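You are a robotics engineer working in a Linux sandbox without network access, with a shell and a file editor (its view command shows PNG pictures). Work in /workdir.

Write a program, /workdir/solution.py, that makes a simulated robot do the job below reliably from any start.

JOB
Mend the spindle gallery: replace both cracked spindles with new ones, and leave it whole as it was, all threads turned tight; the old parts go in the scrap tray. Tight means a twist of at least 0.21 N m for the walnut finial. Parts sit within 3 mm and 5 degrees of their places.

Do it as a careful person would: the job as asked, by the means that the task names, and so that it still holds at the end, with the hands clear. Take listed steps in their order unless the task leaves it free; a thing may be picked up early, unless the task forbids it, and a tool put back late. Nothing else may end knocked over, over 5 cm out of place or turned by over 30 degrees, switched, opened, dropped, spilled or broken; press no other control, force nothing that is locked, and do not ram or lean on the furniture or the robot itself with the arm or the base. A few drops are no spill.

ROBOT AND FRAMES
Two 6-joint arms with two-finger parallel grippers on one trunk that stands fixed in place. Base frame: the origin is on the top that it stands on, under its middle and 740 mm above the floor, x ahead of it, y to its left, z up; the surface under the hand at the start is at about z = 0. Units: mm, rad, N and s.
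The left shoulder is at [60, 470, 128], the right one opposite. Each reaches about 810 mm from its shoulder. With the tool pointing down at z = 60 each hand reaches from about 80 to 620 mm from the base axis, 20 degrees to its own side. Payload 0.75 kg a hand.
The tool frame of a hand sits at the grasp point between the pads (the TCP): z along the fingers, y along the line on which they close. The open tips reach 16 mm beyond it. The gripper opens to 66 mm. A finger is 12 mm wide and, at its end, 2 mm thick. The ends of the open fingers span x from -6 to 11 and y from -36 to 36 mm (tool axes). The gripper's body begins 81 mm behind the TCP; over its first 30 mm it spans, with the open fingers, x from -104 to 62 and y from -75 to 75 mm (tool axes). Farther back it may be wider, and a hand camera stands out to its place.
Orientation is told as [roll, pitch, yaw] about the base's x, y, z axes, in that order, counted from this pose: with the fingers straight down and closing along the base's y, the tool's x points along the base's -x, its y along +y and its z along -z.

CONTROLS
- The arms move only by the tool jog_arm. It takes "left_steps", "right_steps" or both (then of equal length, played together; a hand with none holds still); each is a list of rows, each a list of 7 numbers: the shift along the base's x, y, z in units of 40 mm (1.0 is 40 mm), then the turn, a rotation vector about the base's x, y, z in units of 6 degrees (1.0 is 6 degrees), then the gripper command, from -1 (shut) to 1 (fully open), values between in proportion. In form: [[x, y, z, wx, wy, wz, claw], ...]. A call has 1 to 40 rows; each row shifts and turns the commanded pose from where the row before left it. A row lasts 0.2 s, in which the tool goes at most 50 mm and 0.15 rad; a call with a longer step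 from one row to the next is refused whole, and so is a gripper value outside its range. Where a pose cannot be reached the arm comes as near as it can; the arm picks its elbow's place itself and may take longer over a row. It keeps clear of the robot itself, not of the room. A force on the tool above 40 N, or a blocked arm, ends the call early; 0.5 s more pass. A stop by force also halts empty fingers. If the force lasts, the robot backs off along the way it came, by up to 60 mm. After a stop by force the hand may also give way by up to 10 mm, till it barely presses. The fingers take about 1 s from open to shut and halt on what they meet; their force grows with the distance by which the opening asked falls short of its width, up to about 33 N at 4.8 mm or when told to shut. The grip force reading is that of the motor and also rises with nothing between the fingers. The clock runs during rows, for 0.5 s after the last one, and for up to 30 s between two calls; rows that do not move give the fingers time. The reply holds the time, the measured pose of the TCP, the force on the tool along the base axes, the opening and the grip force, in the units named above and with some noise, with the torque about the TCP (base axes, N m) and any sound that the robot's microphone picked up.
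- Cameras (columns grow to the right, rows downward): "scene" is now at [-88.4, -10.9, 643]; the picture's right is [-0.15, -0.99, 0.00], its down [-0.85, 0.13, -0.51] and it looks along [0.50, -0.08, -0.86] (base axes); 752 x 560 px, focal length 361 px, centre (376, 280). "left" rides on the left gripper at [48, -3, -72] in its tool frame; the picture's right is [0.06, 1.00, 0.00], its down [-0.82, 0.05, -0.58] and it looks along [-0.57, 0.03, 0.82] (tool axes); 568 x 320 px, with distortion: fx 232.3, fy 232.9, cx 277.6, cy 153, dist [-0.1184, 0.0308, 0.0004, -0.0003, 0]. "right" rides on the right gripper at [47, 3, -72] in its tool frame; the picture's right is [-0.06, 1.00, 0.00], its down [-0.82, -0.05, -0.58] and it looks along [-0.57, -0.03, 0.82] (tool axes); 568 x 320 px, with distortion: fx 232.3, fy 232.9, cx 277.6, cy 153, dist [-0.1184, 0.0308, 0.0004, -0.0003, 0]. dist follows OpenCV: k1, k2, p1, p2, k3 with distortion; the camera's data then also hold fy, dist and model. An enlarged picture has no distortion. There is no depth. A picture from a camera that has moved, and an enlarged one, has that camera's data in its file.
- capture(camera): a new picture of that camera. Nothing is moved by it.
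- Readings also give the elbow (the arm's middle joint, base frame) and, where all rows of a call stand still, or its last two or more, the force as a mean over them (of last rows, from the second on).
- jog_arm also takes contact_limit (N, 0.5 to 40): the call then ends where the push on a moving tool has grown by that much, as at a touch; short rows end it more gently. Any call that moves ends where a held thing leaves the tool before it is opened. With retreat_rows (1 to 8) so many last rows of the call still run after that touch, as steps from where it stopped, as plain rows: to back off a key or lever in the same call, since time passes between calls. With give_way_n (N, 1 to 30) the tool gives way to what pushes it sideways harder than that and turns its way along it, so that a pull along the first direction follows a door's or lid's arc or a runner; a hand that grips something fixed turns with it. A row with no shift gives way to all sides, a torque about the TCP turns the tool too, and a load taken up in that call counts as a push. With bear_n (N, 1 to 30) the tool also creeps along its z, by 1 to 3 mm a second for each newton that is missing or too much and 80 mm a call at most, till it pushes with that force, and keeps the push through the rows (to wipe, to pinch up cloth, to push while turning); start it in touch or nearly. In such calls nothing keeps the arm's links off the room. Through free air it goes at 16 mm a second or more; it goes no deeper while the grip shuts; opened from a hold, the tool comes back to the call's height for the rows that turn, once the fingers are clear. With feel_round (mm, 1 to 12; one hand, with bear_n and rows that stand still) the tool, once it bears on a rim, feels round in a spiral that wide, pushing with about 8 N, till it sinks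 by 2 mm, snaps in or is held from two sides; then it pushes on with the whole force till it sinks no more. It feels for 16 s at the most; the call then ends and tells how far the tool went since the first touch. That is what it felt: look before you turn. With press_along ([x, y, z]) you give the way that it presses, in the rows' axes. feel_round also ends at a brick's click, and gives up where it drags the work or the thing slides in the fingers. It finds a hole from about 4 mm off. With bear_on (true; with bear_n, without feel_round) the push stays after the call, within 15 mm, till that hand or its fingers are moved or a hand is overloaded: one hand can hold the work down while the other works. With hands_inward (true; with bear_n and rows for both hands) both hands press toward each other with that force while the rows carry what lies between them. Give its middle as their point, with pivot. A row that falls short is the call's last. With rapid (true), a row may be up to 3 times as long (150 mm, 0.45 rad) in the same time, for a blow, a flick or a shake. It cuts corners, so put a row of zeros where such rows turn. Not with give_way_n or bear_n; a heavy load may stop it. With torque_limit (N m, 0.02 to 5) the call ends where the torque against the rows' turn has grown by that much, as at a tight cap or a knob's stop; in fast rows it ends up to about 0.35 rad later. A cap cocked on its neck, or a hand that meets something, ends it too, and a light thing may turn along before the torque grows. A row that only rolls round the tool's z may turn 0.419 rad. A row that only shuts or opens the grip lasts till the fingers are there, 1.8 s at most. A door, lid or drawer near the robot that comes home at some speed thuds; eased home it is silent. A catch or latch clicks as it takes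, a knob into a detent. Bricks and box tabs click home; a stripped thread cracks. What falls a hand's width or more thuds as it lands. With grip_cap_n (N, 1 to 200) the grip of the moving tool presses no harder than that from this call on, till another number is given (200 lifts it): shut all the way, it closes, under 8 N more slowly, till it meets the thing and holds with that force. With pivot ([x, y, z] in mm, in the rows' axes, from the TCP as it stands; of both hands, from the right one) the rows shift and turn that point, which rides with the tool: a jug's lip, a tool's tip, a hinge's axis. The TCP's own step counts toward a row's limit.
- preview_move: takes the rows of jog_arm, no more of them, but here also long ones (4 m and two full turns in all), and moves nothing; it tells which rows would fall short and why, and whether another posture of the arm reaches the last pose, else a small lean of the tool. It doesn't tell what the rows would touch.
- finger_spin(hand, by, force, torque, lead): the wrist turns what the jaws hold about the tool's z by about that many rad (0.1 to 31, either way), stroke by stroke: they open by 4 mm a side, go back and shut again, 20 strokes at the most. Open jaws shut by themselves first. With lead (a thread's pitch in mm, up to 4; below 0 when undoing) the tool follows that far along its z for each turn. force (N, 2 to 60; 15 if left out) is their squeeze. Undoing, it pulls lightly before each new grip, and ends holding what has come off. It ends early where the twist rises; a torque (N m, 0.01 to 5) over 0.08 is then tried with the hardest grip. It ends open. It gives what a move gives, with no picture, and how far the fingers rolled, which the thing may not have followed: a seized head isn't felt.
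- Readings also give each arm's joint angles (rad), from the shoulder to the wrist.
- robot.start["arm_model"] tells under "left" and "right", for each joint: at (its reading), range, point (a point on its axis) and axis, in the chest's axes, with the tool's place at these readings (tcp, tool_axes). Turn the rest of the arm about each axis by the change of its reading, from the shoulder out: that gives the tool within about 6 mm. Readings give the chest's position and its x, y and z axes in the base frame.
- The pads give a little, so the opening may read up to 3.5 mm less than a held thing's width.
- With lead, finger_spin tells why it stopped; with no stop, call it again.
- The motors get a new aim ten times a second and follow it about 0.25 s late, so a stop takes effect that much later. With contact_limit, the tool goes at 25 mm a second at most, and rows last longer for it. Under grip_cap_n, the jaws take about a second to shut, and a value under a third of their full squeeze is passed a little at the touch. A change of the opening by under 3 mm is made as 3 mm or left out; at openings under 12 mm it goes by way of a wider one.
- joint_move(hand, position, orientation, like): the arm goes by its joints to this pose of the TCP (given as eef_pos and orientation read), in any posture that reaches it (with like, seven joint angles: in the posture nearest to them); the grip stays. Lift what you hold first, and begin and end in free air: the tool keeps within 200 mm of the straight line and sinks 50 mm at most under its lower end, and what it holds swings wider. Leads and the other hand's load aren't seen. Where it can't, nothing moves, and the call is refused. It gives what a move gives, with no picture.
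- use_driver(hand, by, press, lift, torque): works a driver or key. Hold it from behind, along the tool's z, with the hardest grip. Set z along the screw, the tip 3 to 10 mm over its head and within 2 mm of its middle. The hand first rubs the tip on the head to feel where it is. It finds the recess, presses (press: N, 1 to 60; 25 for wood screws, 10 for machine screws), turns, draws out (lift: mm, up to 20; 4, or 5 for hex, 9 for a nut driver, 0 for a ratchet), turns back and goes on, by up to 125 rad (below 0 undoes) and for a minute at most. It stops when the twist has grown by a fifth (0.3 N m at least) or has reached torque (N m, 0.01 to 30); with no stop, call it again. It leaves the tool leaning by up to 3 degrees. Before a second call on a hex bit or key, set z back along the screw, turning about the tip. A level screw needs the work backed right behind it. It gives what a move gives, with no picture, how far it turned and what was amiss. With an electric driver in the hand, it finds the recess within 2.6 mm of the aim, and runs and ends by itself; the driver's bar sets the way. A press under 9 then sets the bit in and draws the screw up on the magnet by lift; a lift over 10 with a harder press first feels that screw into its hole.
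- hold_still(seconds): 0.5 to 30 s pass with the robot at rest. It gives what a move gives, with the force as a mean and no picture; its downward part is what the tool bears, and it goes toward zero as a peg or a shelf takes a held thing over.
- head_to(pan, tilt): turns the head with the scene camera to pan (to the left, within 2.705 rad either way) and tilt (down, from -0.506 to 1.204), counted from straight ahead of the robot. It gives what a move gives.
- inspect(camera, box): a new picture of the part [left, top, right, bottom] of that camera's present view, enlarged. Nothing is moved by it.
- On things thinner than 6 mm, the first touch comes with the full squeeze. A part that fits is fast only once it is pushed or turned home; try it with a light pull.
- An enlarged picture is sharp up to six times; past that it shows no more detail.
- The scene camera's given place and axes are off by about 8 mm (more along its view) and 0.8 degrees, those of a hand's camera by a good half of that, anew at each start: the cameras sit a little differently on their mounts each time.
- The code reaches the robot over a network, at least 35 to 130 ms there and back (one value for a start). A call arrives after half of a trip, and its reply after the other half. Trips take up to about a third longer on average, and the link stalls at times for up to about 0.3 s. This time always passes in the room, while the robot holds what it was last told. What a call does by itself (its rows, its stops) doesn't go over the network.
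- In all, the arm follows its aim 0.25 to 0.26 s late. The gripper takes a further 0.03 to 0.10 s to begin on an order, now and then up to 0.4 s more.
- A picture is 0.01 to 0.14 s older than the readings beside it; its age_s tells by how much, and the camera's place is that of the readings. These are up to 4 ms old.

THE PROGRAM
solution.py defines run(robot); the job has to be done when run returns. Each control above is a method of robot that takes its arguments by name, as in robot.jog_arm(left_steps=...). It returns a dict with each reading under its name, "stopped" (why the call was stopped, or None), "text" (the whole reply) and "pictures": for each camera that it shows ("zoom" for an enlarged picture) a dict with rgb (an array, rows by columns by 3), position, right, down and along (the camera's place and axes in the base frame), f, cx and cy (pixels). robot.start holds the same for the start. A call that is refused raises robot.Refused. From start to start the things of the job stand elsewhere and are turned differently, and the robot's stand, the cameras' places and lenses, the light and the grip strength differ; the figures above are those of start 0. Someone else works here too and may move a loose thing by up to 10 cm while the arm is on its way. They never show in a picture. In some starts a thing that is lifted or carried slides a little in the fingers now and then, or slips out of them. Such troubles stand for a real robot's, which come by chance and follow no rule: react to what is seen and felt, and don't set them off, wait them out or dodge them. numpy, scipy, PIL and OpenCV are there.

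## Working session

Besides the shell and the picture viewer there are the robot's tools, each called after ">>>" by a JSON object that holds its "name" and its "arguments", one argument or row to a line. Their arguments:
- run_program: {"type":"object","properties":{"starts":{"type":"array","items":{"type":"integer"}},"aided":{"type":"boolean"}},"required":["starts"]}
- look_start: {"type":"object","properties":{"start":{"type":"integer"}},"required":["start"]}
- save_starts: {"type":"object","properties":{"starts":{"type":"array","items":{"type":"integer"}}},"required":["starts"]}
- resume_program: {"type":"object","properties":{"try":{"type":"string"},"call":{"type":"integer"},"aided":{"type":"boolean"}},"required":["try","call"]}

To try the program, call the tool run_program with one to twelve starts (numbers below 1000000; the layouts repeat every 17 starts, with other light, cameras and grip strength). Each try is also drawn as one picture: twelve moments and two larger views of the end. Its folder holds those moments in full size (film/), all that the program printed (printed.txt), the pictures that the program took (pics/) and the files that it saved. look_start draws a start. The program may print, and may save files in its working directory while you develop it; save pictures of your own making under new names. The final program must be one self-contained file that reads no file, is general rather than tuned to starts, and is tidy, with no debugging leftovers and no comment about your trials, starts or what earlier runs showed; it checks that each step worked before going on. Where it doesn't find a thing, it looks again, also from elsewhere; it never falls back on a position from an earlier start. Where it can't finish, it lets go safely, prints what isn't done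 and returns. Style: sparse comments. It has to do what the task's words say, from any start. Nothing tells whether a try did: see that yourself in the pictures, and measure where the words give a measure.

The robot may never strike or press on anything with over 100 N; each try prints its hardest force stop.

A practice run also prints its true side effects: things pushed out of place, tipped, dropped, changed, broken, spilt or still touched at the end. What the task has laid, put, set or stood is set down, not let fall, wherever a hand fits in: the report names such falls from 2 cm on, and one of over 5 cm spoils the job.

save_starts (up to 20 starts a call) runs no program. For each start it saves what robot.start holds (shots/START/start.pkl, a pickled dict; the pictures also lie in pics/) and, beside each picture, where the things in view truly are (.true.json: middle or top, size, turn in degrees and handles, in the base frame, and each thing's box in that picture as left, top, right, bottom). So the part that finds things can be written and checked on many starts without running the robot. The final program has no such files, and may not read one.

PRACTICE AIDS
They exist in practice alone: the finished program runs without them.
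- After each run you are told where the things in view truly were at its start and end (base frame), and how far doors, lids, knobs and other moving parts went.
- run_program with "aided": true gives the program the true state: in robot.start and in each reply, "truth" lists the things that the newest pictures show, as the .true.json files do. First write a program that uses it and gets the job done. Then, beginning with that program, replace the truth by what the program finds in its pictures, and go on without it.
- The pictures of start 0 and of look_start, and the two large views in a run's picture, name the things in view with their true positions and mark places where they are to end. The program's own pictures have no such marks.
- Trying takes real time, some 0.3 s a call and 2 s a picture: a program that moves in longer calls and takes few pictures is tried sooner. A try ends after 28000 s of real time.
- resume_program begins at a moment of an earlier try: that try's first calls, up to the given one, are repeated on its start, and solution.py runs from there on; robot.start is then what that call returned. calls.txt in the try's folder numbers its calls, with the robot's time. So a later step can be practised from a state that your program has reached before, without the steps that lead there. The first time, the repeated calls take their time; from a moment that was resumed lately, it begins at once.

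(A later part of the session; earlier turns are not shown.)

```bash
cd /workdir; cat src/b_vision.py
```

```text
# ---------------------------------------------------------------- pictures

class Node:
    """A frame that may ride on another one and may carry shapes."""

    def __init__(self, name, T=None, shapes=(), parent=None, colour="oak"):
        self.name, self.shapes, self.parent, self.colour = name, list(shapes), parent, colour
        self.T = np.eye(4) if T is None else T

    @property
    def world(self):
        return self.T if self.parent is None else self.parent.world @ self.T

    @property
    def at(self):
        return self.world[:3, 3].copy()

    def chain(self):
        return [self] + (self.parent.chain() if self.parent else [])

    def attach(self, parent, world=None):
        world = self.world if world is None else world
        self.parent, self.T = parent, world if parent is None else inv(parent.world) @ world

    def basis(self):
        """The small motion, in base axes, that each of the node's six parameters makes."""
        return np.eye(6) if self.parent is None else np.kron(np.eye(2), self.parent.world[:3, :3])

    def nudge(self, d):
        self.T = pose(self.T[:3, 3] + d[:3], turn(d[3:]) @ self.T[:3, :3])

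    def distance(self, P):
        local = apply(inv(self.world), P)
        return np.min([shape.distance(local) for shape in self.shapes], axis=0)


def spread(shift, tilt=0.0, yaw=0.0, height=None):
    """Covariance of a node's pose: mm and degrees."""
    s = np.array([shift, shift, shift if height is None else height, tilt * DEG, tilt * DEG, yaw * DEG])
    return np.diag(s ** 2)


def flat(shift, yaw=0.0):
    return spread(shift, 0, yaw, 0)


def hinged(cov, offset):
    """This covariance for a node whose origin lies that far from the point it turns about."""
    lever = np.eye(6)
    lever[:3, 3:] = np.cross(np.eye(3), offset).T
    return lever @ cov @ lever.T


def in_fingers(part, shift, tilt, twist=0.0):
    """Covariance of a held part that may shift, and turn about the grasp point."""
    return hinged(np.diag(np.r_[shift, 0.5, shift, np.array([0.3 + 0.2 * tilt, tilt, twist]) * DEG] ** 2), part.T[:3, 3])


class Belief:
    """The joint covariance of all nodes whose pose is uncertain."""

    def __init__(self):
        self.nodes, self.cov = [], np.zeros((0, 0))

    def block(self, node):
        i = 6 * self.nodes.index(node)
        return slice(i, i + 6)

    def loosen(self, node, cov):
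        if node not in self.nodes:
            self.nodes, self.cov = self.nodes + [node], np.pad(self.cov, (0, 6))
        self.cov[self.block(node), self.block(node)] += cov

    def fix(self, node):
        if node in self.nodes:
            self.cov = np.delete(np.delete(self.cov, self.block(node), 0), self.block(node), 1)
            self.nodes = [n for n in self.nodes if n is not node]

    def reset(self, node, cov):
        self.fix(node)
        self.loosen(node, cov)

    def save(self):
        return self.nodes, self.cov.copy(), [dict(vars(n)) for n in self.nodes]

    def restore(self, saved):
        self.nodes, self.cov = saved[0], saved[1].copy()
        for node, state in zip(self.nodes, saved[2]):
            vars(node).update(state)
            node.nudge(np.zeros(6))


def camera_pose(pic):
    axes = np.array([pic["right"], pic["down"], pic["along"]]).T
    return pose(pic["position"], Rotation.from_matrix(axes).as_matrix())


class View:
    """A picture, with the node of the camera that took it."""

    def __init__(self, pic, camera):
        self.camera, self.rgb = camera, np.asarray(pic["rgb"])
        self.f = np.array([pic["f"], pic.get("fy", pic["f"])])
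        self.c = np.array([pic["cx"], pic["cy"]]) - 0.5
        self.dist = np.array(pic.get("dist", np.zeros(5)), float)
        self.size = np.array(self.rgb.shape[1::-1])
        self.smooth = cv2.GaussianBlur(self.rgb.astype(np.float32), (0, 0), 0.7)
        r, g, b = cv2.split(self.smooth)
        self.grey = (r + g + b) / 3
        self.planes = np.dstack([self.grey, 1.2 * (r - b), 1.5 * (r - g)])
        self.blind = np.zeros(self.grey.shape, bool)
        self._relief = {}

    def pixel(self, Q):
        """Pixels of points given in the camera's axes."""
        xy = Q[..., :2] / np.maximum(Q[..., 2:], 1.0)
        if self.dist.any():
            k1, k2, p1, p2, k3 = self.dist
            x, y = xy[..., 0], xy[..., 1]
            r2 = np.minimum(x * x + y * y, 4.0)
            k = 1 + r2 * (k1 + r2 * (k2 + r2 * k3))
            xy = np.stack([x * k + 2 * p1 * x * y + p2 * (r2 + 2 * x * x),
                           y * k + p1 * (r2 + 2 * y * y) + 2 * p2 * x * y], -1)
        return xy * self.f + self.c

    def project(self, P):
        return self.pixel(apply(inv(self.camera.world), P))

    def on_plane(self, uv, z):
        K = np.array([[self.f[0], 0, self.c[0]], [0, self.f[1], self.c[1]], [0, 0, 1]])
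        xy = cv2.undistortPoints(np.array(uv, float).reshape(-1, 1, 2), K, self.dist)[:, 0]
        C = self.camera.world
        d = np.c_[xy, np.ones(len(xy))] @ C[:3, :3].T
        return C[:3, 3] + d * ((z - C[2, 3]) / d[:, 2:])

    def sees(self, uv, margin=2):
        ok = ((uv >= margin) & (uv <= self.size - 1 - margin)).all(-1)
        u, v = np.moveaxis(np.clip(uv, 0, self.size - 1).round().astype(int), -1, 0)
        return ok & ~self.blind[v, u]

    def cover(self, polygon, margin=3):
        """Mark a polygon of pixels as hidden by the robot."""
        mask = np.zeros(self.blind.shape, np.uint8)
        cv2.fillPoly(mask, [np.clip(polygon, -2e4, 2e4).round().astype(np.int32)], 1)
        self.blind |= cv2.dilate(mask, np.ones((2 * margin + 1,) * 2, np.uint8)) > 0

    def cover_hull(self, P):
        Q = apply(inv(self.camera.world), P)
        if (Q[:, 2] > 30).sum() > 2:
            self.cover(cv2.convexHull(self.pixel(Q[Q[:, 2] > 30]).astype(np.float32))[:, 0])

    def without(self, things):
        """The same view, blind to the edges of these things."""
        outline, mask = Outline(self, things, spacing=2.0), np.zeros(self.blind.shape, np.uint8)
        for u, v in self.project(outline.placed(outline.P)).round().astype(int):
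            cv2.circle(mask, (int(u), int(v)), 2, 1, -1)
        view = copy.copy(self)
        view.blind, view._relief = self.blind | (mask > 0), {}
        return view

    @staticmethod
    def read(img, uv):
        line = uv.reshape(-1, 2).astype(np.float32)
        maps = np.pad(line, ((0, -len(line) % 512 or 512), (0, 0))).reshape(-1, 512, 2)
        out = cv2.remap(img, maps, None, cv2.INTER_LINEAR, borderMode=cv2.BORDER_REPLICATE)
        return out.reshape(-1, *img.shape[2:])[:len(line)].reshape(uv.shape[:-1] + img.shape[2:])

    def tint(self, name):
        """How well each pixel has a colour, 0 to 1, judged against the grey bench top."""
        uv = self.project(grid(np.arange(80, 480, 10.0), np.arange(-380, 380, 10.0), [0.0]))
        top = self.read(self.smooth, uv[self.sees(uv)]) + 4
        top = top[(np.ptp(top, axis=1) < 0.3 * top.max(1, initial=0)) & (top.min(1, initial=255) > 50)]
        r, g, b = cv2.split(np.log((self.smooth + 4) / (np.median(top, 0) if len(top) > 20 else 130)).astype(np.float32))
        red = ramp(r - 2 * g + b, 0.3, 0.5)
        wood = ramp(np.maximum(r - b, 1.8 * (g - b)), 0.18, 0.35) * (1 - red) * ramp(r, -1.6, -1.2)
        glare, plain = ramp(self.smooth[..., :2].min(2), 243, 251), (1 - wood) * (1 - red)
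        return {"red": red, "oak": np.maximum(wood, 0.6 * glare), "walnut": wood * ramp(r - 2 * g + b, -0.06, 0.03),
                "weathered": (ramp(r - b, 0.06, 0.14) - ramp(r - b, 0.42, 0.56)) * (1 - red),
                "pale": ramp(g, -0.3, 0.15) * plain, "grey": ramp(g, -0.9, -0.6) * plain}[name]

    def changed(self, earlier):
        """Which pixels differ from those of an earlier view from the same place, whatever the exposure."""
        d = cv2.GaussianBlur(np.log((self.smooth + 10) / (earlier.smooth + 10)), (0, 0), 1.0)
        d = np.abs(d - np.median(d[self.grey > 50], 0)).max(2)
        return cv2.dilate(((d > 0.1) | earlier.blind).astype(np.float32), np.ones((3, 3)))

    def relief(self, blur):
        """Edge strength, 0 to 1, for eight edge directions, spread over blur pixels."""
        if blur not in self._relief:
            scale = 1 / (cv2.GaussianBlur(self.grey, (0, 0), 2) + 25)[..., None]
            gx, gy = (cv2.Sobel(self.planes, cv2.CV_32F, *o, scale=0.125) * scale for o in ((1, 0), (0, 1)))
            xx, xy, yy = (gx * gx).sum(2), (gx * gy).sum(2), (gy * gy).sum(2)
            size, angle = np.sqrt(xx + yy), 0.5 * np.arctan2(2 * xy, xx - yy)
            size = size ** 2 / (size ** 2 + 0.08 ** 2) * ~self.blind
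            disc = cv2.getStructuringElement(cv2.MORPH_ELLIPSE, (2 * int(blur / 2) + 1,) * 2)
            self._relief[blur] = np.array([
                cv2.GaussianBlur(cv2.dilate((size * np.cos(angle - k * np.pi / 8) ** 12).astype(np.float32), disc),
                                 (0, 0), 0.6 * blur) for k in range(8)])
        return self._relief[blur]


def hidden(P, eye, things):
    out = np.zeros(len(P), bool)
    for thing in things:
        back = inv(thing.world)
        local, e = apply(back, P), apply(back, eye)
        for shape in thing.shapes:
            out |= shape.hides(local, e)
    return out


class Outline:
    """The visible edge points of some things in one view."""

    def __init__(self, view, things, blockers=(), spacing=5.0):
        self.view, self.things = view, things
        eye = view.camera.at
        parts = [(np.zeros((0, 3)),) * 3 + (np.zeros(0, int),)]
        for k, thing in enumerate(things):
            e = apply(inv(thing.world), eye)
            for shape in thing.shapes:
                step = np.clip(spacing * np.linalg.norm(e - shape.c) / view.f[0], 1.0, 12)
                parts += [(P, D, N, np.full(len(P), k)) for P, D, N in shape.edges(e, step)]
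        self.P, self.D, self.N, self.owner = (np.concatenate(a) for a in zip(*parts))
        W = self.placed(self.P)
        self.keep(view.sees(view.project(W)) & (apply(inv(view.camera.world), W)[:, 2] > 20))
        self.keep(~hidden(self.placed(self.P), eye, list(things) + [b for b in blockers if b not in things]))
        uv = view.project(self.placed(self.P))
        along = view.project(self.placed(self.P + 0.1 * self.D)) - uv
        self.normal = unit(along)[:, ::-1] * [1, -1]
        out = ((view.project(self.placed(self.P + 0.1 * self.N)) - uv) * self.normal).sum(1)
        self.normal[out < 0] *= -1

    def keep(self, mask):
        self.P, self.D, self.N, self.owner = self.P[mask], self.D[mask], self.N[mask], self.owner[mask]

    def placed(self, P):
        W = np.zeros_like(P)
        for k, thing in enumerate(self.things):
            W[self.owner == k] = apply(thing.world, P[self.owner == k])
        return W

    def jacobian(self, free):
        """Change of each point's pixel place with the six small motions of each free node."""
        W = self.placed(self.P)
        uv = self.view.project(W)
        G = np.stack([(self.view.project(W + 0.01 * e) - uv) / 0.01 for e in np.eye(3)], -1)
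        J = np.zeros((len(W), 2, 6 * len(free)))
        for i, node in enumerate(free):
            sign = np.array([node in t.chain() for t in self.things], float)[self.owner]
            sign = sign - (node in self.view.camera.chain())
            if sign.any():
                motion = np.concatenate([G, np.cross((W - node.at)[:, None], G)], 2)
                J[..., 6 * i:6 * i + 6] = motion @ node.basis() * sign[:, None, None]
        return uv, J

    def search(self, uv, reach):
        """Offset along the normal to the likeliest edge, and how clear that edge is."""
        if not len(uv):
            return np.zeros(0), np.zeros(0)
        s = np.arange(-np.ceil(2 * reach + 3), np.ceil(2 * reach + 3) + 0.1, 0.5)
        line = uv[:, None] + s[:, None] * self.normal[:, None]
        side = self.normal[:, None, ::-1] * [1, -1]
        prof = sum(View.read(self.view.planes, line + k * side) for k in (-1.5, 0, 1.5)) / 3
        level = cv2.blur(np.ascontiguousarray(prof[..., 0]), (13, 1))[:, 1:-1] + 25
        raw = np.linalg.norm(prof[:, 2:] - prof[:, :-2], axis=2)
        g = raw / level * self.view.sees(line[:, 1:-1], 1)
        peak = (raw[:, 1:-1] > raw[:, :-2]) & (raw[:, 1:-1] >= raw[:, 2:])
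        clear = g[:, 1:-1] ** 2 / (g[:, 1:-1] ** 2 + 0.06 ** 2) * peak
        k = (clear * np.exp(-0.5 * (s[2:-2] / (reach + 0.5)) ** 2)).argmax(1)
        n = np.arange(len(uv))
        a, b, c = raw[n, k], raw[n, k + 1], raw[n, k + 2]
        return s[k + 2] + 0.25 * np.clip((a - c) / np.minimum(a - 2 * b + c, -1e-6), -1, 1), clear[n, k]


class Fit:
    """Updates the belief so that the things' edges lie on the pictures' edges."""

    def __init__(self, belief, views, things, blockers=(), coarse=True):
        self.views, self.things, self.blockers, self.free = views, things, blockers, belief.nodes
        scale = np.sqrt(np.diag(belief.cov)) + 1e-9
        w, v = np.linalg.eigh(belief.cov / np.outer(scale, scale))
        self.root = scale[:, None] * (v * np.sqrt(np.maximum(w, 0)))[:, w > 1e-9]
        self.z = np.zeros(self.root.shape[1])
        if coarse:
            self.seek()
        belief.cov = self.root @ np.linalg.inv(self.refine()) @ self.root.T
        self.surprise = float(np.linalg.norm(self.z))  #D

    def outlines(self, spacing):
        return [Outline(v, self.things, self.blockers, spacing) for v in self.views]

    def step(self, dz):
        self.z = self.z + dz
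        for node, d in zip(self.free, (self.root @ dz).reshape(-1, 6)):
            node.nudge(d)

    def seek(self):
        """Random search over those few directions of the belief that move the edges most."""
        rng = np.random.default_rng(0)
        axes = None
        for _ in range(7):
            lines = [(o,) + o.jacobian(self.free) for o in self.outlines(9.0) if len(o.P)]
            if not lines:
                return
            if axes is None:
                A = np.concatenate([J.reshape(-1, J.shape[2]) for _, _, J in lines]) @ self.root
                w, v = np.linalg.eigh(A.T @ A / len(A))
                axes = v[:, w >= min(0.1, w[-1])]
                cov = 1.2 * np.eye(axes.shape[1])
            Z = rng.multivariate_normal(np.zeros(len(cov)), cov, 700, method="eigh")
            score, count, widest = 0.0, 0, 0.0
            for o, uv, J in lines:
                moves = np.einsum("pij,sj->spi", J @ (self.root @ axes), Z, optimize=True)
                width = np.sqrt(np.quantile(((moves * o.normal).sum(2) ** 2).mean(0), 0.65))
                widest = max(widest, width)
                maps = o.view.relief(2 ** int(np.clip(np.log2(0.4 * width + 1e-6) + 0.5, 0, 4)))
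                k = np.round(np.arctan2(o.normal[:, 1], o.normal[:, 0]) * 8 / np.pi).astype(int) % 8
                q = uv + moves
                u, v = np.moveaxis(np.clip(q, 0, o.view.size - 1).round().astype(int), -1, 0)
                score, count = score + np.where(o.view.sees(q), maps[k, v, u], 0.15).sum(1), count + len(uv)
            if widest < 1.5:
                return
            best = Z[np.argsort(0.002 * ((Z + self.z @ axes) ** 2).sum(1) - score / count)[:35]]
            self.step(axes @ best[:12].mean(0))
            cov = 0.85 * np.atleast_2d(np.cov(best.T)) + 0.1 * cov

    def refine(self):
        for reach in (4.0, 2.5, 1.5, 1.0):
            lines = self.outlines(5.0)
            for _ in range(2):
                rows = []
                for o in lines:
                    uv, J = o.jacobian(self.free)
                    rows.append(((J * o.normal[..., None]).sum(1) @ self.root, *o.search(uv, reach), o.owner, o.D))
                A, r, clear, self.owner, self.tangents = (np.concatenate(a) for a in zip(*rows))
                dz = 0 * self.z
                for _ in range(4):
                    w = clear / (1 + ((r - A @ dz) / (0.6 * reach)) ** 2) ** 2 / 1.5 ** 2
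                    H = (A.T * w) @ A + np.eye(len(dz))
                    dz = np.linalg.solve(H, (A.T * w) @ r - self.z)
                self.step(dz)
        per_mm = np.concatenate([o.view.f[0] / np.linalg.norm(o.placed(o.P) - o.view.camera.at, axis=1) for o in lines])
        self.hits = (np.abs(r - A @ dz) < np.maximum(1.2, 0.55 * per_mm)) & (clear > 0.2)
        return H

    def support(self, *things):
        """Number of the things' edge points that were found, and their share of those expected."""
        mine = np.isin(self.owner, [self.things.index(t) for t in things or self.things])
        return int(self.hits[mine].sum()), float(self.hits[mine].sum() / max(1, mine.sum()))

    def agrees(self, *things, least=0.5):
        """Whether the pictures show as much of these things as they should: in all, and of the edges that run each way."""
        mine = np.isin(self.owner, [self.things.index(t) for t in things])
        hits, ways = self.hits[mine], np.abs(self.tangents[mine]).argmax(1)
        return hits.sum() + 5 >= least * len(hits) and all(
            hits[ways == k].sum() + 2 >= (least - 0.15) * (ways == k).sum() for k in range(3))


def sweep(view, patch, tint, places, count=6):
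    """The likeliest poses for a tinted four-cornered patch. Each place is a yaw, with centres and their slopes."""
    patch, grey, maps = np.array(patch, float), view.tint("grey"), view.relief(4)
    ring = (patch + 30 * np.sign(patch)) * [1, 1, 0]
    ring = np.linspace(ring, np.roll(ring, 1, 0), 4, endpoint=False).reshape(-1, 3)
    a, b = grid(np.linspace(0.1, 0.9, 5), np.linspace(0.2, 0.8, 3)).T
    inner = patch[0] + np.outer(a, patch[1] - patch[0]) + np.outer(b, patch[3] - patch[0])
    broad, found = cv2.blur(tint, (7, 7)), []

    def pixels(P):
        return view.project(c[:, None] + apply(pose(yaw=yaw), P) + slope[:, None, None] * P[:, :1] * UP)

    for yaw, c, slope in places:
        uv = view.project(c + UP * patch[:, 2].mean())
        keep = view.sees(uv) & (view.read(broad, uv) > 0.25)
        c, slope = c[keep], slope[keep]
        inside = view.read(tint, pixels(inner)).mean(1)
        c, slope, inside = c[inside > 0.45], slope[inside > 0.45], inside[inside > 0.45]
        corners = pixels(patch)
        side = np.roll(corners, -1, 1) - corners
        q = corners[:, :, None] + side[:, :, None] * np.linspace(0.08, 0.92, 7)[:, None]
        k = np.round(np.arctan2(side[..., 0], -side[..., 1]) * 8 / np.pi).astype(int)[..., None] % 8
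        u, v = np.moveaxis(np.clip(q, 0, view.size - 1).round().astype(int), -1, 0)
        edges = np.where(view.sees(q), maps[k, v, u], 0.25).mean(2)
        bare = view.read(grey, pixels(ring)).mean(1) + c[:, 2] / 30
        score = np.sqrt(inside) * (edges + 0.1).prod(1) ** 0.25 * (1 + ramp(bare, 0.2, 0.6))
        found += [(score[i], c[i], yaw, slope[i]) for i in np.argsort(-score)[:12]]
    best, top = [], max([f[0] for f in found], default=0)
    for score, c, yaw, slope in sorted(found, key=lambda f: -f[0]):
        if score > 0.7 * top and all(np.linalg.norm(c - T[:3, 3]) > 20 or abs(wrap(yaw - yaw_of(T))) > 0.3 for T in best):
            best.append(pose(c, turn(UP * yaw) @ turn([0, -np.arctan(slope), 0])))
    return best[:count]


# ---------------------------------------------------------------- maps of the bench top

CELL, CORNER = 4.0, np.array([-100.0, -600.0])


def height_map(things):
    heights = np.zeros((300, 200), np.float32)
    bodies = [apply(t.world, shape.points()) for t in things for shape in t.shapes if not isinstance(shape, Mark)]
    for P in sorted(bodies, key=lambda P: P[:, 2].max()):
        cells = ((P[:, :2] - CORNER) / CELL).round().astype(np.int32)
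        cv2.fillConvexPoly(heights, cv2.convexHull(cells), P[:, 2].max())
    return heights


def room_map(things, level):
    """The distance to the nearest thing that stands higher than this level."""
    return CELL * cv2.distanceTransform((height_map(things) < level).astype(np.uint8), cv2.DIST_L2, 5)


def on_map(values, P):
    return View.read(values, (P[..., :2] - CORNER) / CELL)


def resting(heights, centres, yaw, length):
    """Where, and at what slope, a rod comes to rest over each of these centres."""
    along, slopes = np.linspace(-0.47, 0.47, 19) * length, np.array(sorted(np.arange(-6, 7) / 10, key=abs))
    ground = on_map(heights, centres[:, None] + np.outer(along, heading(yaw)))
    z = np.array([(ground - slope * along).max(1) for slope in slopes])
    return centres + np.outer(z.min(0), UP), slopes[z.argmin(0)]
```

```bash
cd /workdir; python3 dev/show.py runs/066_start4031 16 17 18 20; cat dev/show.py
```

```text
from lib import *
a=sys.argv[1:]; d=a[0]; fs=[f for n in a[1:] for f in sorted(glob.glob('%s/fit%03d_*.jpg'%(d,int(n))))]
ims=[np.array(Image.open(f)) for f in fs]; c=2 if len(ims)<=4 else 3
sheet([cv2.resize(i,None,fx=1500/c/i.shape[1],fy=1500/c/i.shape[1],interpolation=cv2.INTER_AREA) for i in ims],'/tmp/a.png',c)
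```

View /tmp/a.png

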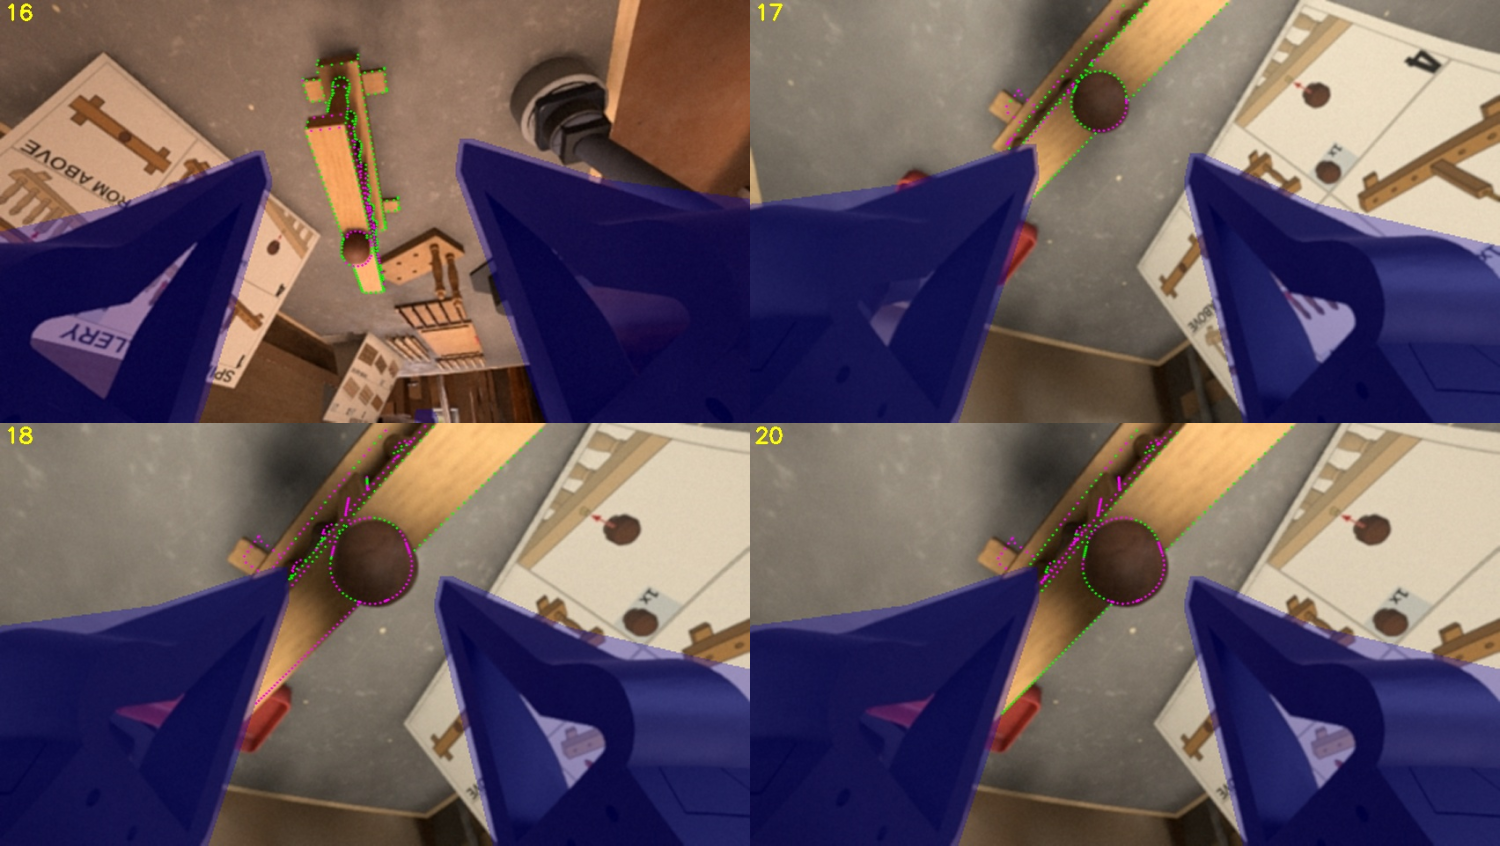

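```bash
cd /workdir; cat src/d_find.py; cat dev/cross.py; ls runs/066_start4031 | grep -v fit | tr '\n' ' '
```

```text
# ---------------------------------------------------------------- the bench

class Bench:
    """What stands where, kept up to date by the cameras; and the arms' ways between those things."""

    def __init__(self, robot):
        self.robot, self.belief = robot, Belief()
        self.arms = self.left, self.right = [Arm(robot, side, self.belief) for side in ("left", "right")]
        self.head = Node("head")
        self.eye = Node("scene camera", parent=self.head)
        self.belief.loosen(self.eye, spread(9, 0.9, 0.9))
        self.stand = Node("stand", shapes=STAND)
        self.base = Node("gallery", shapes=BASE)
        self.rail = Node("handrail", pose(UP * RAIL_SEAT), RAIL, self.base)
        self.finial = Node("finial", pose(UP * RAIL_TOP), FINIAL, self.base, "walnut")
        self.spindles = {x: Node("spindle", pose((x, 0, BASE_TOP - TENON)), SPINDLE, self.base) for x in SLOTS}
        self.holder, self.tray = Node("holder", shapes=HOLDER), Node("scrap tray", shapes=TRAY, colour="red")
        self.leaflet = Node("leaflet", shapes=LEAFLET, colour="pale")
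        self.parts = [self.rail, self.finial, *self.spindles.values()]
        self.placed, self.strays = [self.stand], []
        self.chosen, self.shunned = [], []
        self.badly_held = self.misfit = None

    def group(self, thing):
        """The thing with all that rides on it."""
        return [thing] + [p for p in self.parts if thing in p.chain()[1:]]

    def things(self):
        known = self.placed + [arm.hand for arm in self.arms]
        return self.placed + [p for p in self.parts if p.chain()[-1] in known and p not in self.placed]

    def forget(self, thing):
        self.placed, self.strays = ([t for t in things if t is not thing] for things in (self.placed, self.strays))

    def other(self, arm):
        return self.left if arm is self.right else self.right

    def held(self, arm):
        return [p for p in self.parts if p.parent is arm.hand]

    # ------------------------------------------------------------ seeing

    def view(self, arm=None, around=None, pic=None):
        """A picture from this hand's camera, or else the scene camera; enlarged around some points."""
        name, camera = (arm.side, arm.camera) if arm else ("scene", self.eye)
        if around is not None:
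            whole = arm.whole if arm else self.whole
            uv = whole.project(around)
            low, high = np.clip(uv.min(0), 0, whole.size), np.clip(uv.max(0), 0, whole.size)
            half = whole.size / 2 * np.clip(((high - low) / whole.size).max(), 1 / 6, 1)
            centre = np.clip((low + high) / 2, half, whole.size - half)
            box = [int(v) for v in np.r_[centre - half, centre + half].round()]
            pic = self.robot.inspect(camera=name, box=box)["pictures"]["zoom"]
            nominal = arm.read @ arm.lens if arm else self.head.T
            camera = Node("zoom", inv(nominal) @ camera_pose(pic), parent=camera)
        elif pic is None:
            pic = self.robot.capture(camera=name)["pictures"][name]
        view = View(pic, camera)
        if around is None and not arm:
            self.head.T, self.whole = camera_pose(pic), view
        for other in self.arms:
            if other is not arm:
                for P in other.parts():
                    view.cover_hull(P)
        for side in (1, -1) if arm else ():
            near, far = (view.project(apply(arm.hand.T, finger_corners(arm.width, side, n))) for n in (38, 60))
            out = unit(view.project(apply(arm.hand.T, [0, 60 * side, -10])) - view.project(apply(arm.hand.T, [0, 0, -10])))
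            down = unit(far[4] - near[3])
            view.cover(np.vstack([near[0] + 3000 * out + 600 * down, near[:4], far[4], far[4] + 3000 * down]))
        return view

    def fit(self, views, things, least=0.6, coarse=True):
        """Fit the things to the views; undo it, and give None, unless that share of their edges is found."""
        saved = self.belief.save()
        fit = Fit(self.belief, views, things, [t for t in self.things() if t is not self.stand], coarse)
        count, share = fit.support()
        if count >= 20 and share >= least:
            return fit
        self.belief.restore(saved)
        return None

    def find_fingers(self, arm, pic):
        """Measure where the hand's camera sits, from the fingertips in its picture."""
        arm.whole = View(pic, arm.camera)
        tips = Node("fingers", None, [Wire(finger_corners(arm.width, side)) for side in (1, -1)], arm.hand)
        return self.fit([arm.whole], [tips], 0.8)

    def best_fit(self, thing, views, poses, cov, least=0.6):
        """Try a loose thing in each of these poses, and keep the one that the views bear out best, if any."""
        start, old = self.belief.save(), thing.T
        best, best_score = None, 0.0
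        for T in poses:
            for _ in range(2):  # again from the place found, so that a poor guess does not bend the camera's pose
                thing.T = T
                self.belief.reset(thing, hinged(cov, -T[:3, :3] @ middle(thing)) if thing in self.parts else cov)
                fit = self.fit(views, self.group(thing), least)
                if not fit:
                    break
                found, uv, T = self.belief.save(), views[0].project(thing.at), thing.T
                self.belief.restore(start)
                T = pose(views[0].on_plane(uv, T[2, 3])[0], T[:3, :3])
            if fit:
                count, share = fit.support()
                whole = sum(len(Outline(view, self.group(thing)).P) for view in views)
                print("     guess", thing.name, thing.at, "%d %.2f %d" % (count, share, whole))  #D
                if count > 0.4 * whole and 2 * count - count / share > best_score:
                    best, best_score = found, 2 * count - count / share
                if count > 0.85 * whole and thing not in self.parts:
                    break
        self.belief.restore(start)
        thing.T = old
        if best:
            self.belief.restore(best)
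        return best is not None

    # ------------------------------------------------------------ moving

    def clearance(self, arm, q, width=None, ignore=(), other_arm=None):
        """Least distance of the arm, and of what it holds, from the bench and the things."""
        held = [top for part in self.held(arm) for top in self.group(part)]
        T = arm.forward(q + arm.error) @ inv(arm.hand.T)
        *parts, upper = [apply(T @ p.world, surface(p)) for p in held if p not in ignore] + arm.parts(q, width)
        P = np.vstack(parts + [upper])
        gap = P[:, 2].min() + (10 if ignore else 0)
        if other_arm is not None:
            gap = min(gap, cdist(P, other_arm).min() - 10)
        for thing in self.things():
            if thing not in held and thing not in ignore:
                close = np.linalg.norm(P - thing.at, axis=1) < radius(thing) + min(gap, 60)
                near = P[:-len(upper)] if thing is self.stand else P[close]
                gap = min(gap, thing.distance(near).min(initial=np.inf))
        return min(gap, 60.0)

    def choose(self, arm, options, tool, width, ignore, rise=25.0, enough=10.0):
        """The first option whose tool pose is well within reach, has room and has not failed; else the next best."""
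        best, best_score = None, 0.0
        for option in options:
            T = tool(*option)
            q = arm.solve(T)
            spare = 0.0 if q is None or abs(q[5]) > 2.8 else min(arm.spare(T), arm.spare(shifted(T, UP * rise)))
            room = self.clearance(arm, q, width, ignore) if spare > max(4, 24 * best_score) else 0.0
            failed = any(np.linalg.norm(T[:3, 3] - S[:3, 3]) < 12 and np.trace(T[:3, :3].T @ S[:3, :3]) > 2.85
                         for S in self.shunned)
            score = min(room / enough, spare / 24, 1.0) * (0.5 if failed else 1.0)
            if room > 1 and score > best_score:
                best, best_score = option, score
            if best_score == 1:
                break
        if best is None:
            raise OutOfReach(f"the {arm.side} hand has no room or no reach there")
        self.chosen.append(tool(*best))
        return best

    def above(self, arm, T, height):
        """T raised by this height, leaning as much as the reach needs."""
        out = heading(arm.azimuth(T[:3, 3]))
        foot = ([(T @ part.T)[:3, 3] for part in self.held(arm)] + [T[:3, 3]])[0]
        for lean in np.arange(0, 40, 3) * DEG:
            for axis in (np.cross(out, UP), out, -out):
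                high = shifted(about(foot, axis * lean) @ T, UP * height)
                if arm.spare(high) > 8:
                    return high
        raise OutOfReach(f"the {arm.side} hand cannot get above {T[:3, 3].round()}")

    def lift(self, arm, height):
        steps = [shifted(arm.hand.T, UP * min(height, 28))]
        if height > 28:
            try:
                steps.append(self.above(arm, arm.hand.T, height))
            except OutOfReach:
                steps.append(shifted(arm.hand.T, UP * height))
        arm.move(*steps, step=3.0 if height < 50 else 6.0, learn=False)

    def route_gap(self, arm, route):
        """By how much a route through these joint readings keeps the wanted distance, or fails to."""
        path = np.vstack([np.linspace(a, b, int((np.abs(b - a) / [0.03, 0.03, 0.04, 0.08, 0.08, 0.12]).max()) + 2)
                          for a, b in zip(route, route[1:])])
        far = [np.abs(path - q) @ [400, 400, 300, 100, 150, 50] for q in (route[0], route[-1])]
        other = np.vstack(self.other(arm).parts())
        ends = [self.clearance(arm, q, other_arm=other) for q in (route[0], route[-1])]
        wanted = np.minimum(30, np.minimum(*(e - 2 + 0.15 * d for e, d in zip(ends, far))))
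        worst = np.inf
        for i in np.random.default_rng(0).permutation(len(path)):
            worst = min(worst, self.clearance(arm, path[i], other_arm=other) - wanted[i])
            if worst < -15:
                break
        return worst

    def travel(self, arm, T):
        """Take the hand to a pose in free air, over whatever is in the way."""
        goal = arm.solve(T)
        if goal is None:
            raise OutOfReach(f"the {arm.side} hand cannot reach {T[:3, 3].round()}")
        rng = np.random.default_rng(0)
        best, best_gap = None, -np.inf
        for n in range(60):
            route = [arm.q, goal]
            if n:
                rise = 0.12 * n if n < 4 else rng.uniform(0.05, 0.6)
                vias = [q + [0, -rise, 0.45 * rise, 0, 0, 0] + (n >= 4) * rng.normal(0, 0.12, 6) for q in route]
                for via, end in zip(vias, route):
                    backward = max(0.0, min(-BACKWARD_LIMIT, end[1]) - via[1])
                    via[[1, 2, 5]] = via[1] + backward, via[2] - backward, end[5]
                if min(arm.margin(q) for q in vias) < min(0, arm.margin(arm.q)):
                    continue
                route = [arm.q, *vias, goal]
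            gap = self.route_gap(arm, route)
            if gap > best_gap:
                best, best_gap = route, gap
            if gap >= 0:
                break
        if best_gap < -15:
            raise OutOfReach(f"the {arm.side} hand has no free way to {T[:3, 3].round()}")
        stopped = arm.swing(*best[1:])
        if stopped:
            raise (OutOfReach if "reach" in stopped else Trouble)(f"the {arm.side} arm was stopped on its way: {stopped}")
        arm.anchor()

    def park(self, *arms):
        for arm in arms:
            side = np.sign(arm.shoulder[1])
            T = tool_pose([320, 430 * side, 320], -0.2 * side)
            if np.linalg.norm(arm.hand.at - T[:3, 3]) > 30:
                self.travel(arm, T)
from off import *
import glob,sys
def ld(p):
    class U(pickle.Unpickler):
        def persistent_load(self,p): return Dummy() if p[0]=='robot' else getattr(off,p[1])
    return U(open(p,'rb')).load()
import off
Fit.__init__=off._init; off.print=lambda *a:None
_pr=builtins.print
def print(*a): pass
if __name__=='__main__':
  for d in sys.argv[1:]:
    for p in sorted(glob.glob('/workdir/runs/%s/look_*.pkl'%d)):
        b,arm,thing,views=ld(p)
        if not (thing is b.rail or b.rail in b.held(arm)): continue
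        if int(p[-7:-4])>110: continue
        before=b.rail.at
        fit=b.measure(arm,thing,views)
        if not fit: _pr(d,p[-7:-4],'none'); continue
        mine=fit.owner==fit.things.index(b.rail); cr=mine&(np.abs(fit.tangents[:,0])<0.8)
        _pr(d[4:],p[-7:-4],thing.name,'held' if b.held(arm) else '    ',len(views),'all %d/%d cross %d/%d'%(fit.hits[mine].sum(),mine.sum(),fit.hits[cr].sum(),cr.sum()),'moved %.1f'%np.linalg.norm(b.rail.at-before))
calls.txt ck_000_take_stock.pkl ck_005_survey.pkl ck_010_unscrew.pkl ck_017_take_stock.pkl ck_020_unscrew.pkl ck_025_take_stock.pkl ck_028_unscrew.pkl ck_034_take_stock.pkl ck_037_unscrew.pkl ck_042_take_stock.pkl ck_045_unscrew.pkl ck_050_take_stock.pkl ck_053_unscrew.pkl ck_058_take_stock.pkl ck_061_unscrew.pkl ck_066_take_stock.pkl ck_069_unscrew.pkl ck_074_take_stock.pkl ck_077_unscrew.pkl film film.png log.txt look_016.pkl look_017.pkl look_018.pkl look_025.pkl look_028.pkl look_035.pkl look_038.pkl look_045.pkl look_048.pkl look_055.pkl look_058.pkl look_065.pkl look_068.pkl look_075.pkl look_078.pkl look_085.pkl look_088.pkl look_095.pkl look_098.pkl pics printed.txt solution.py 
```

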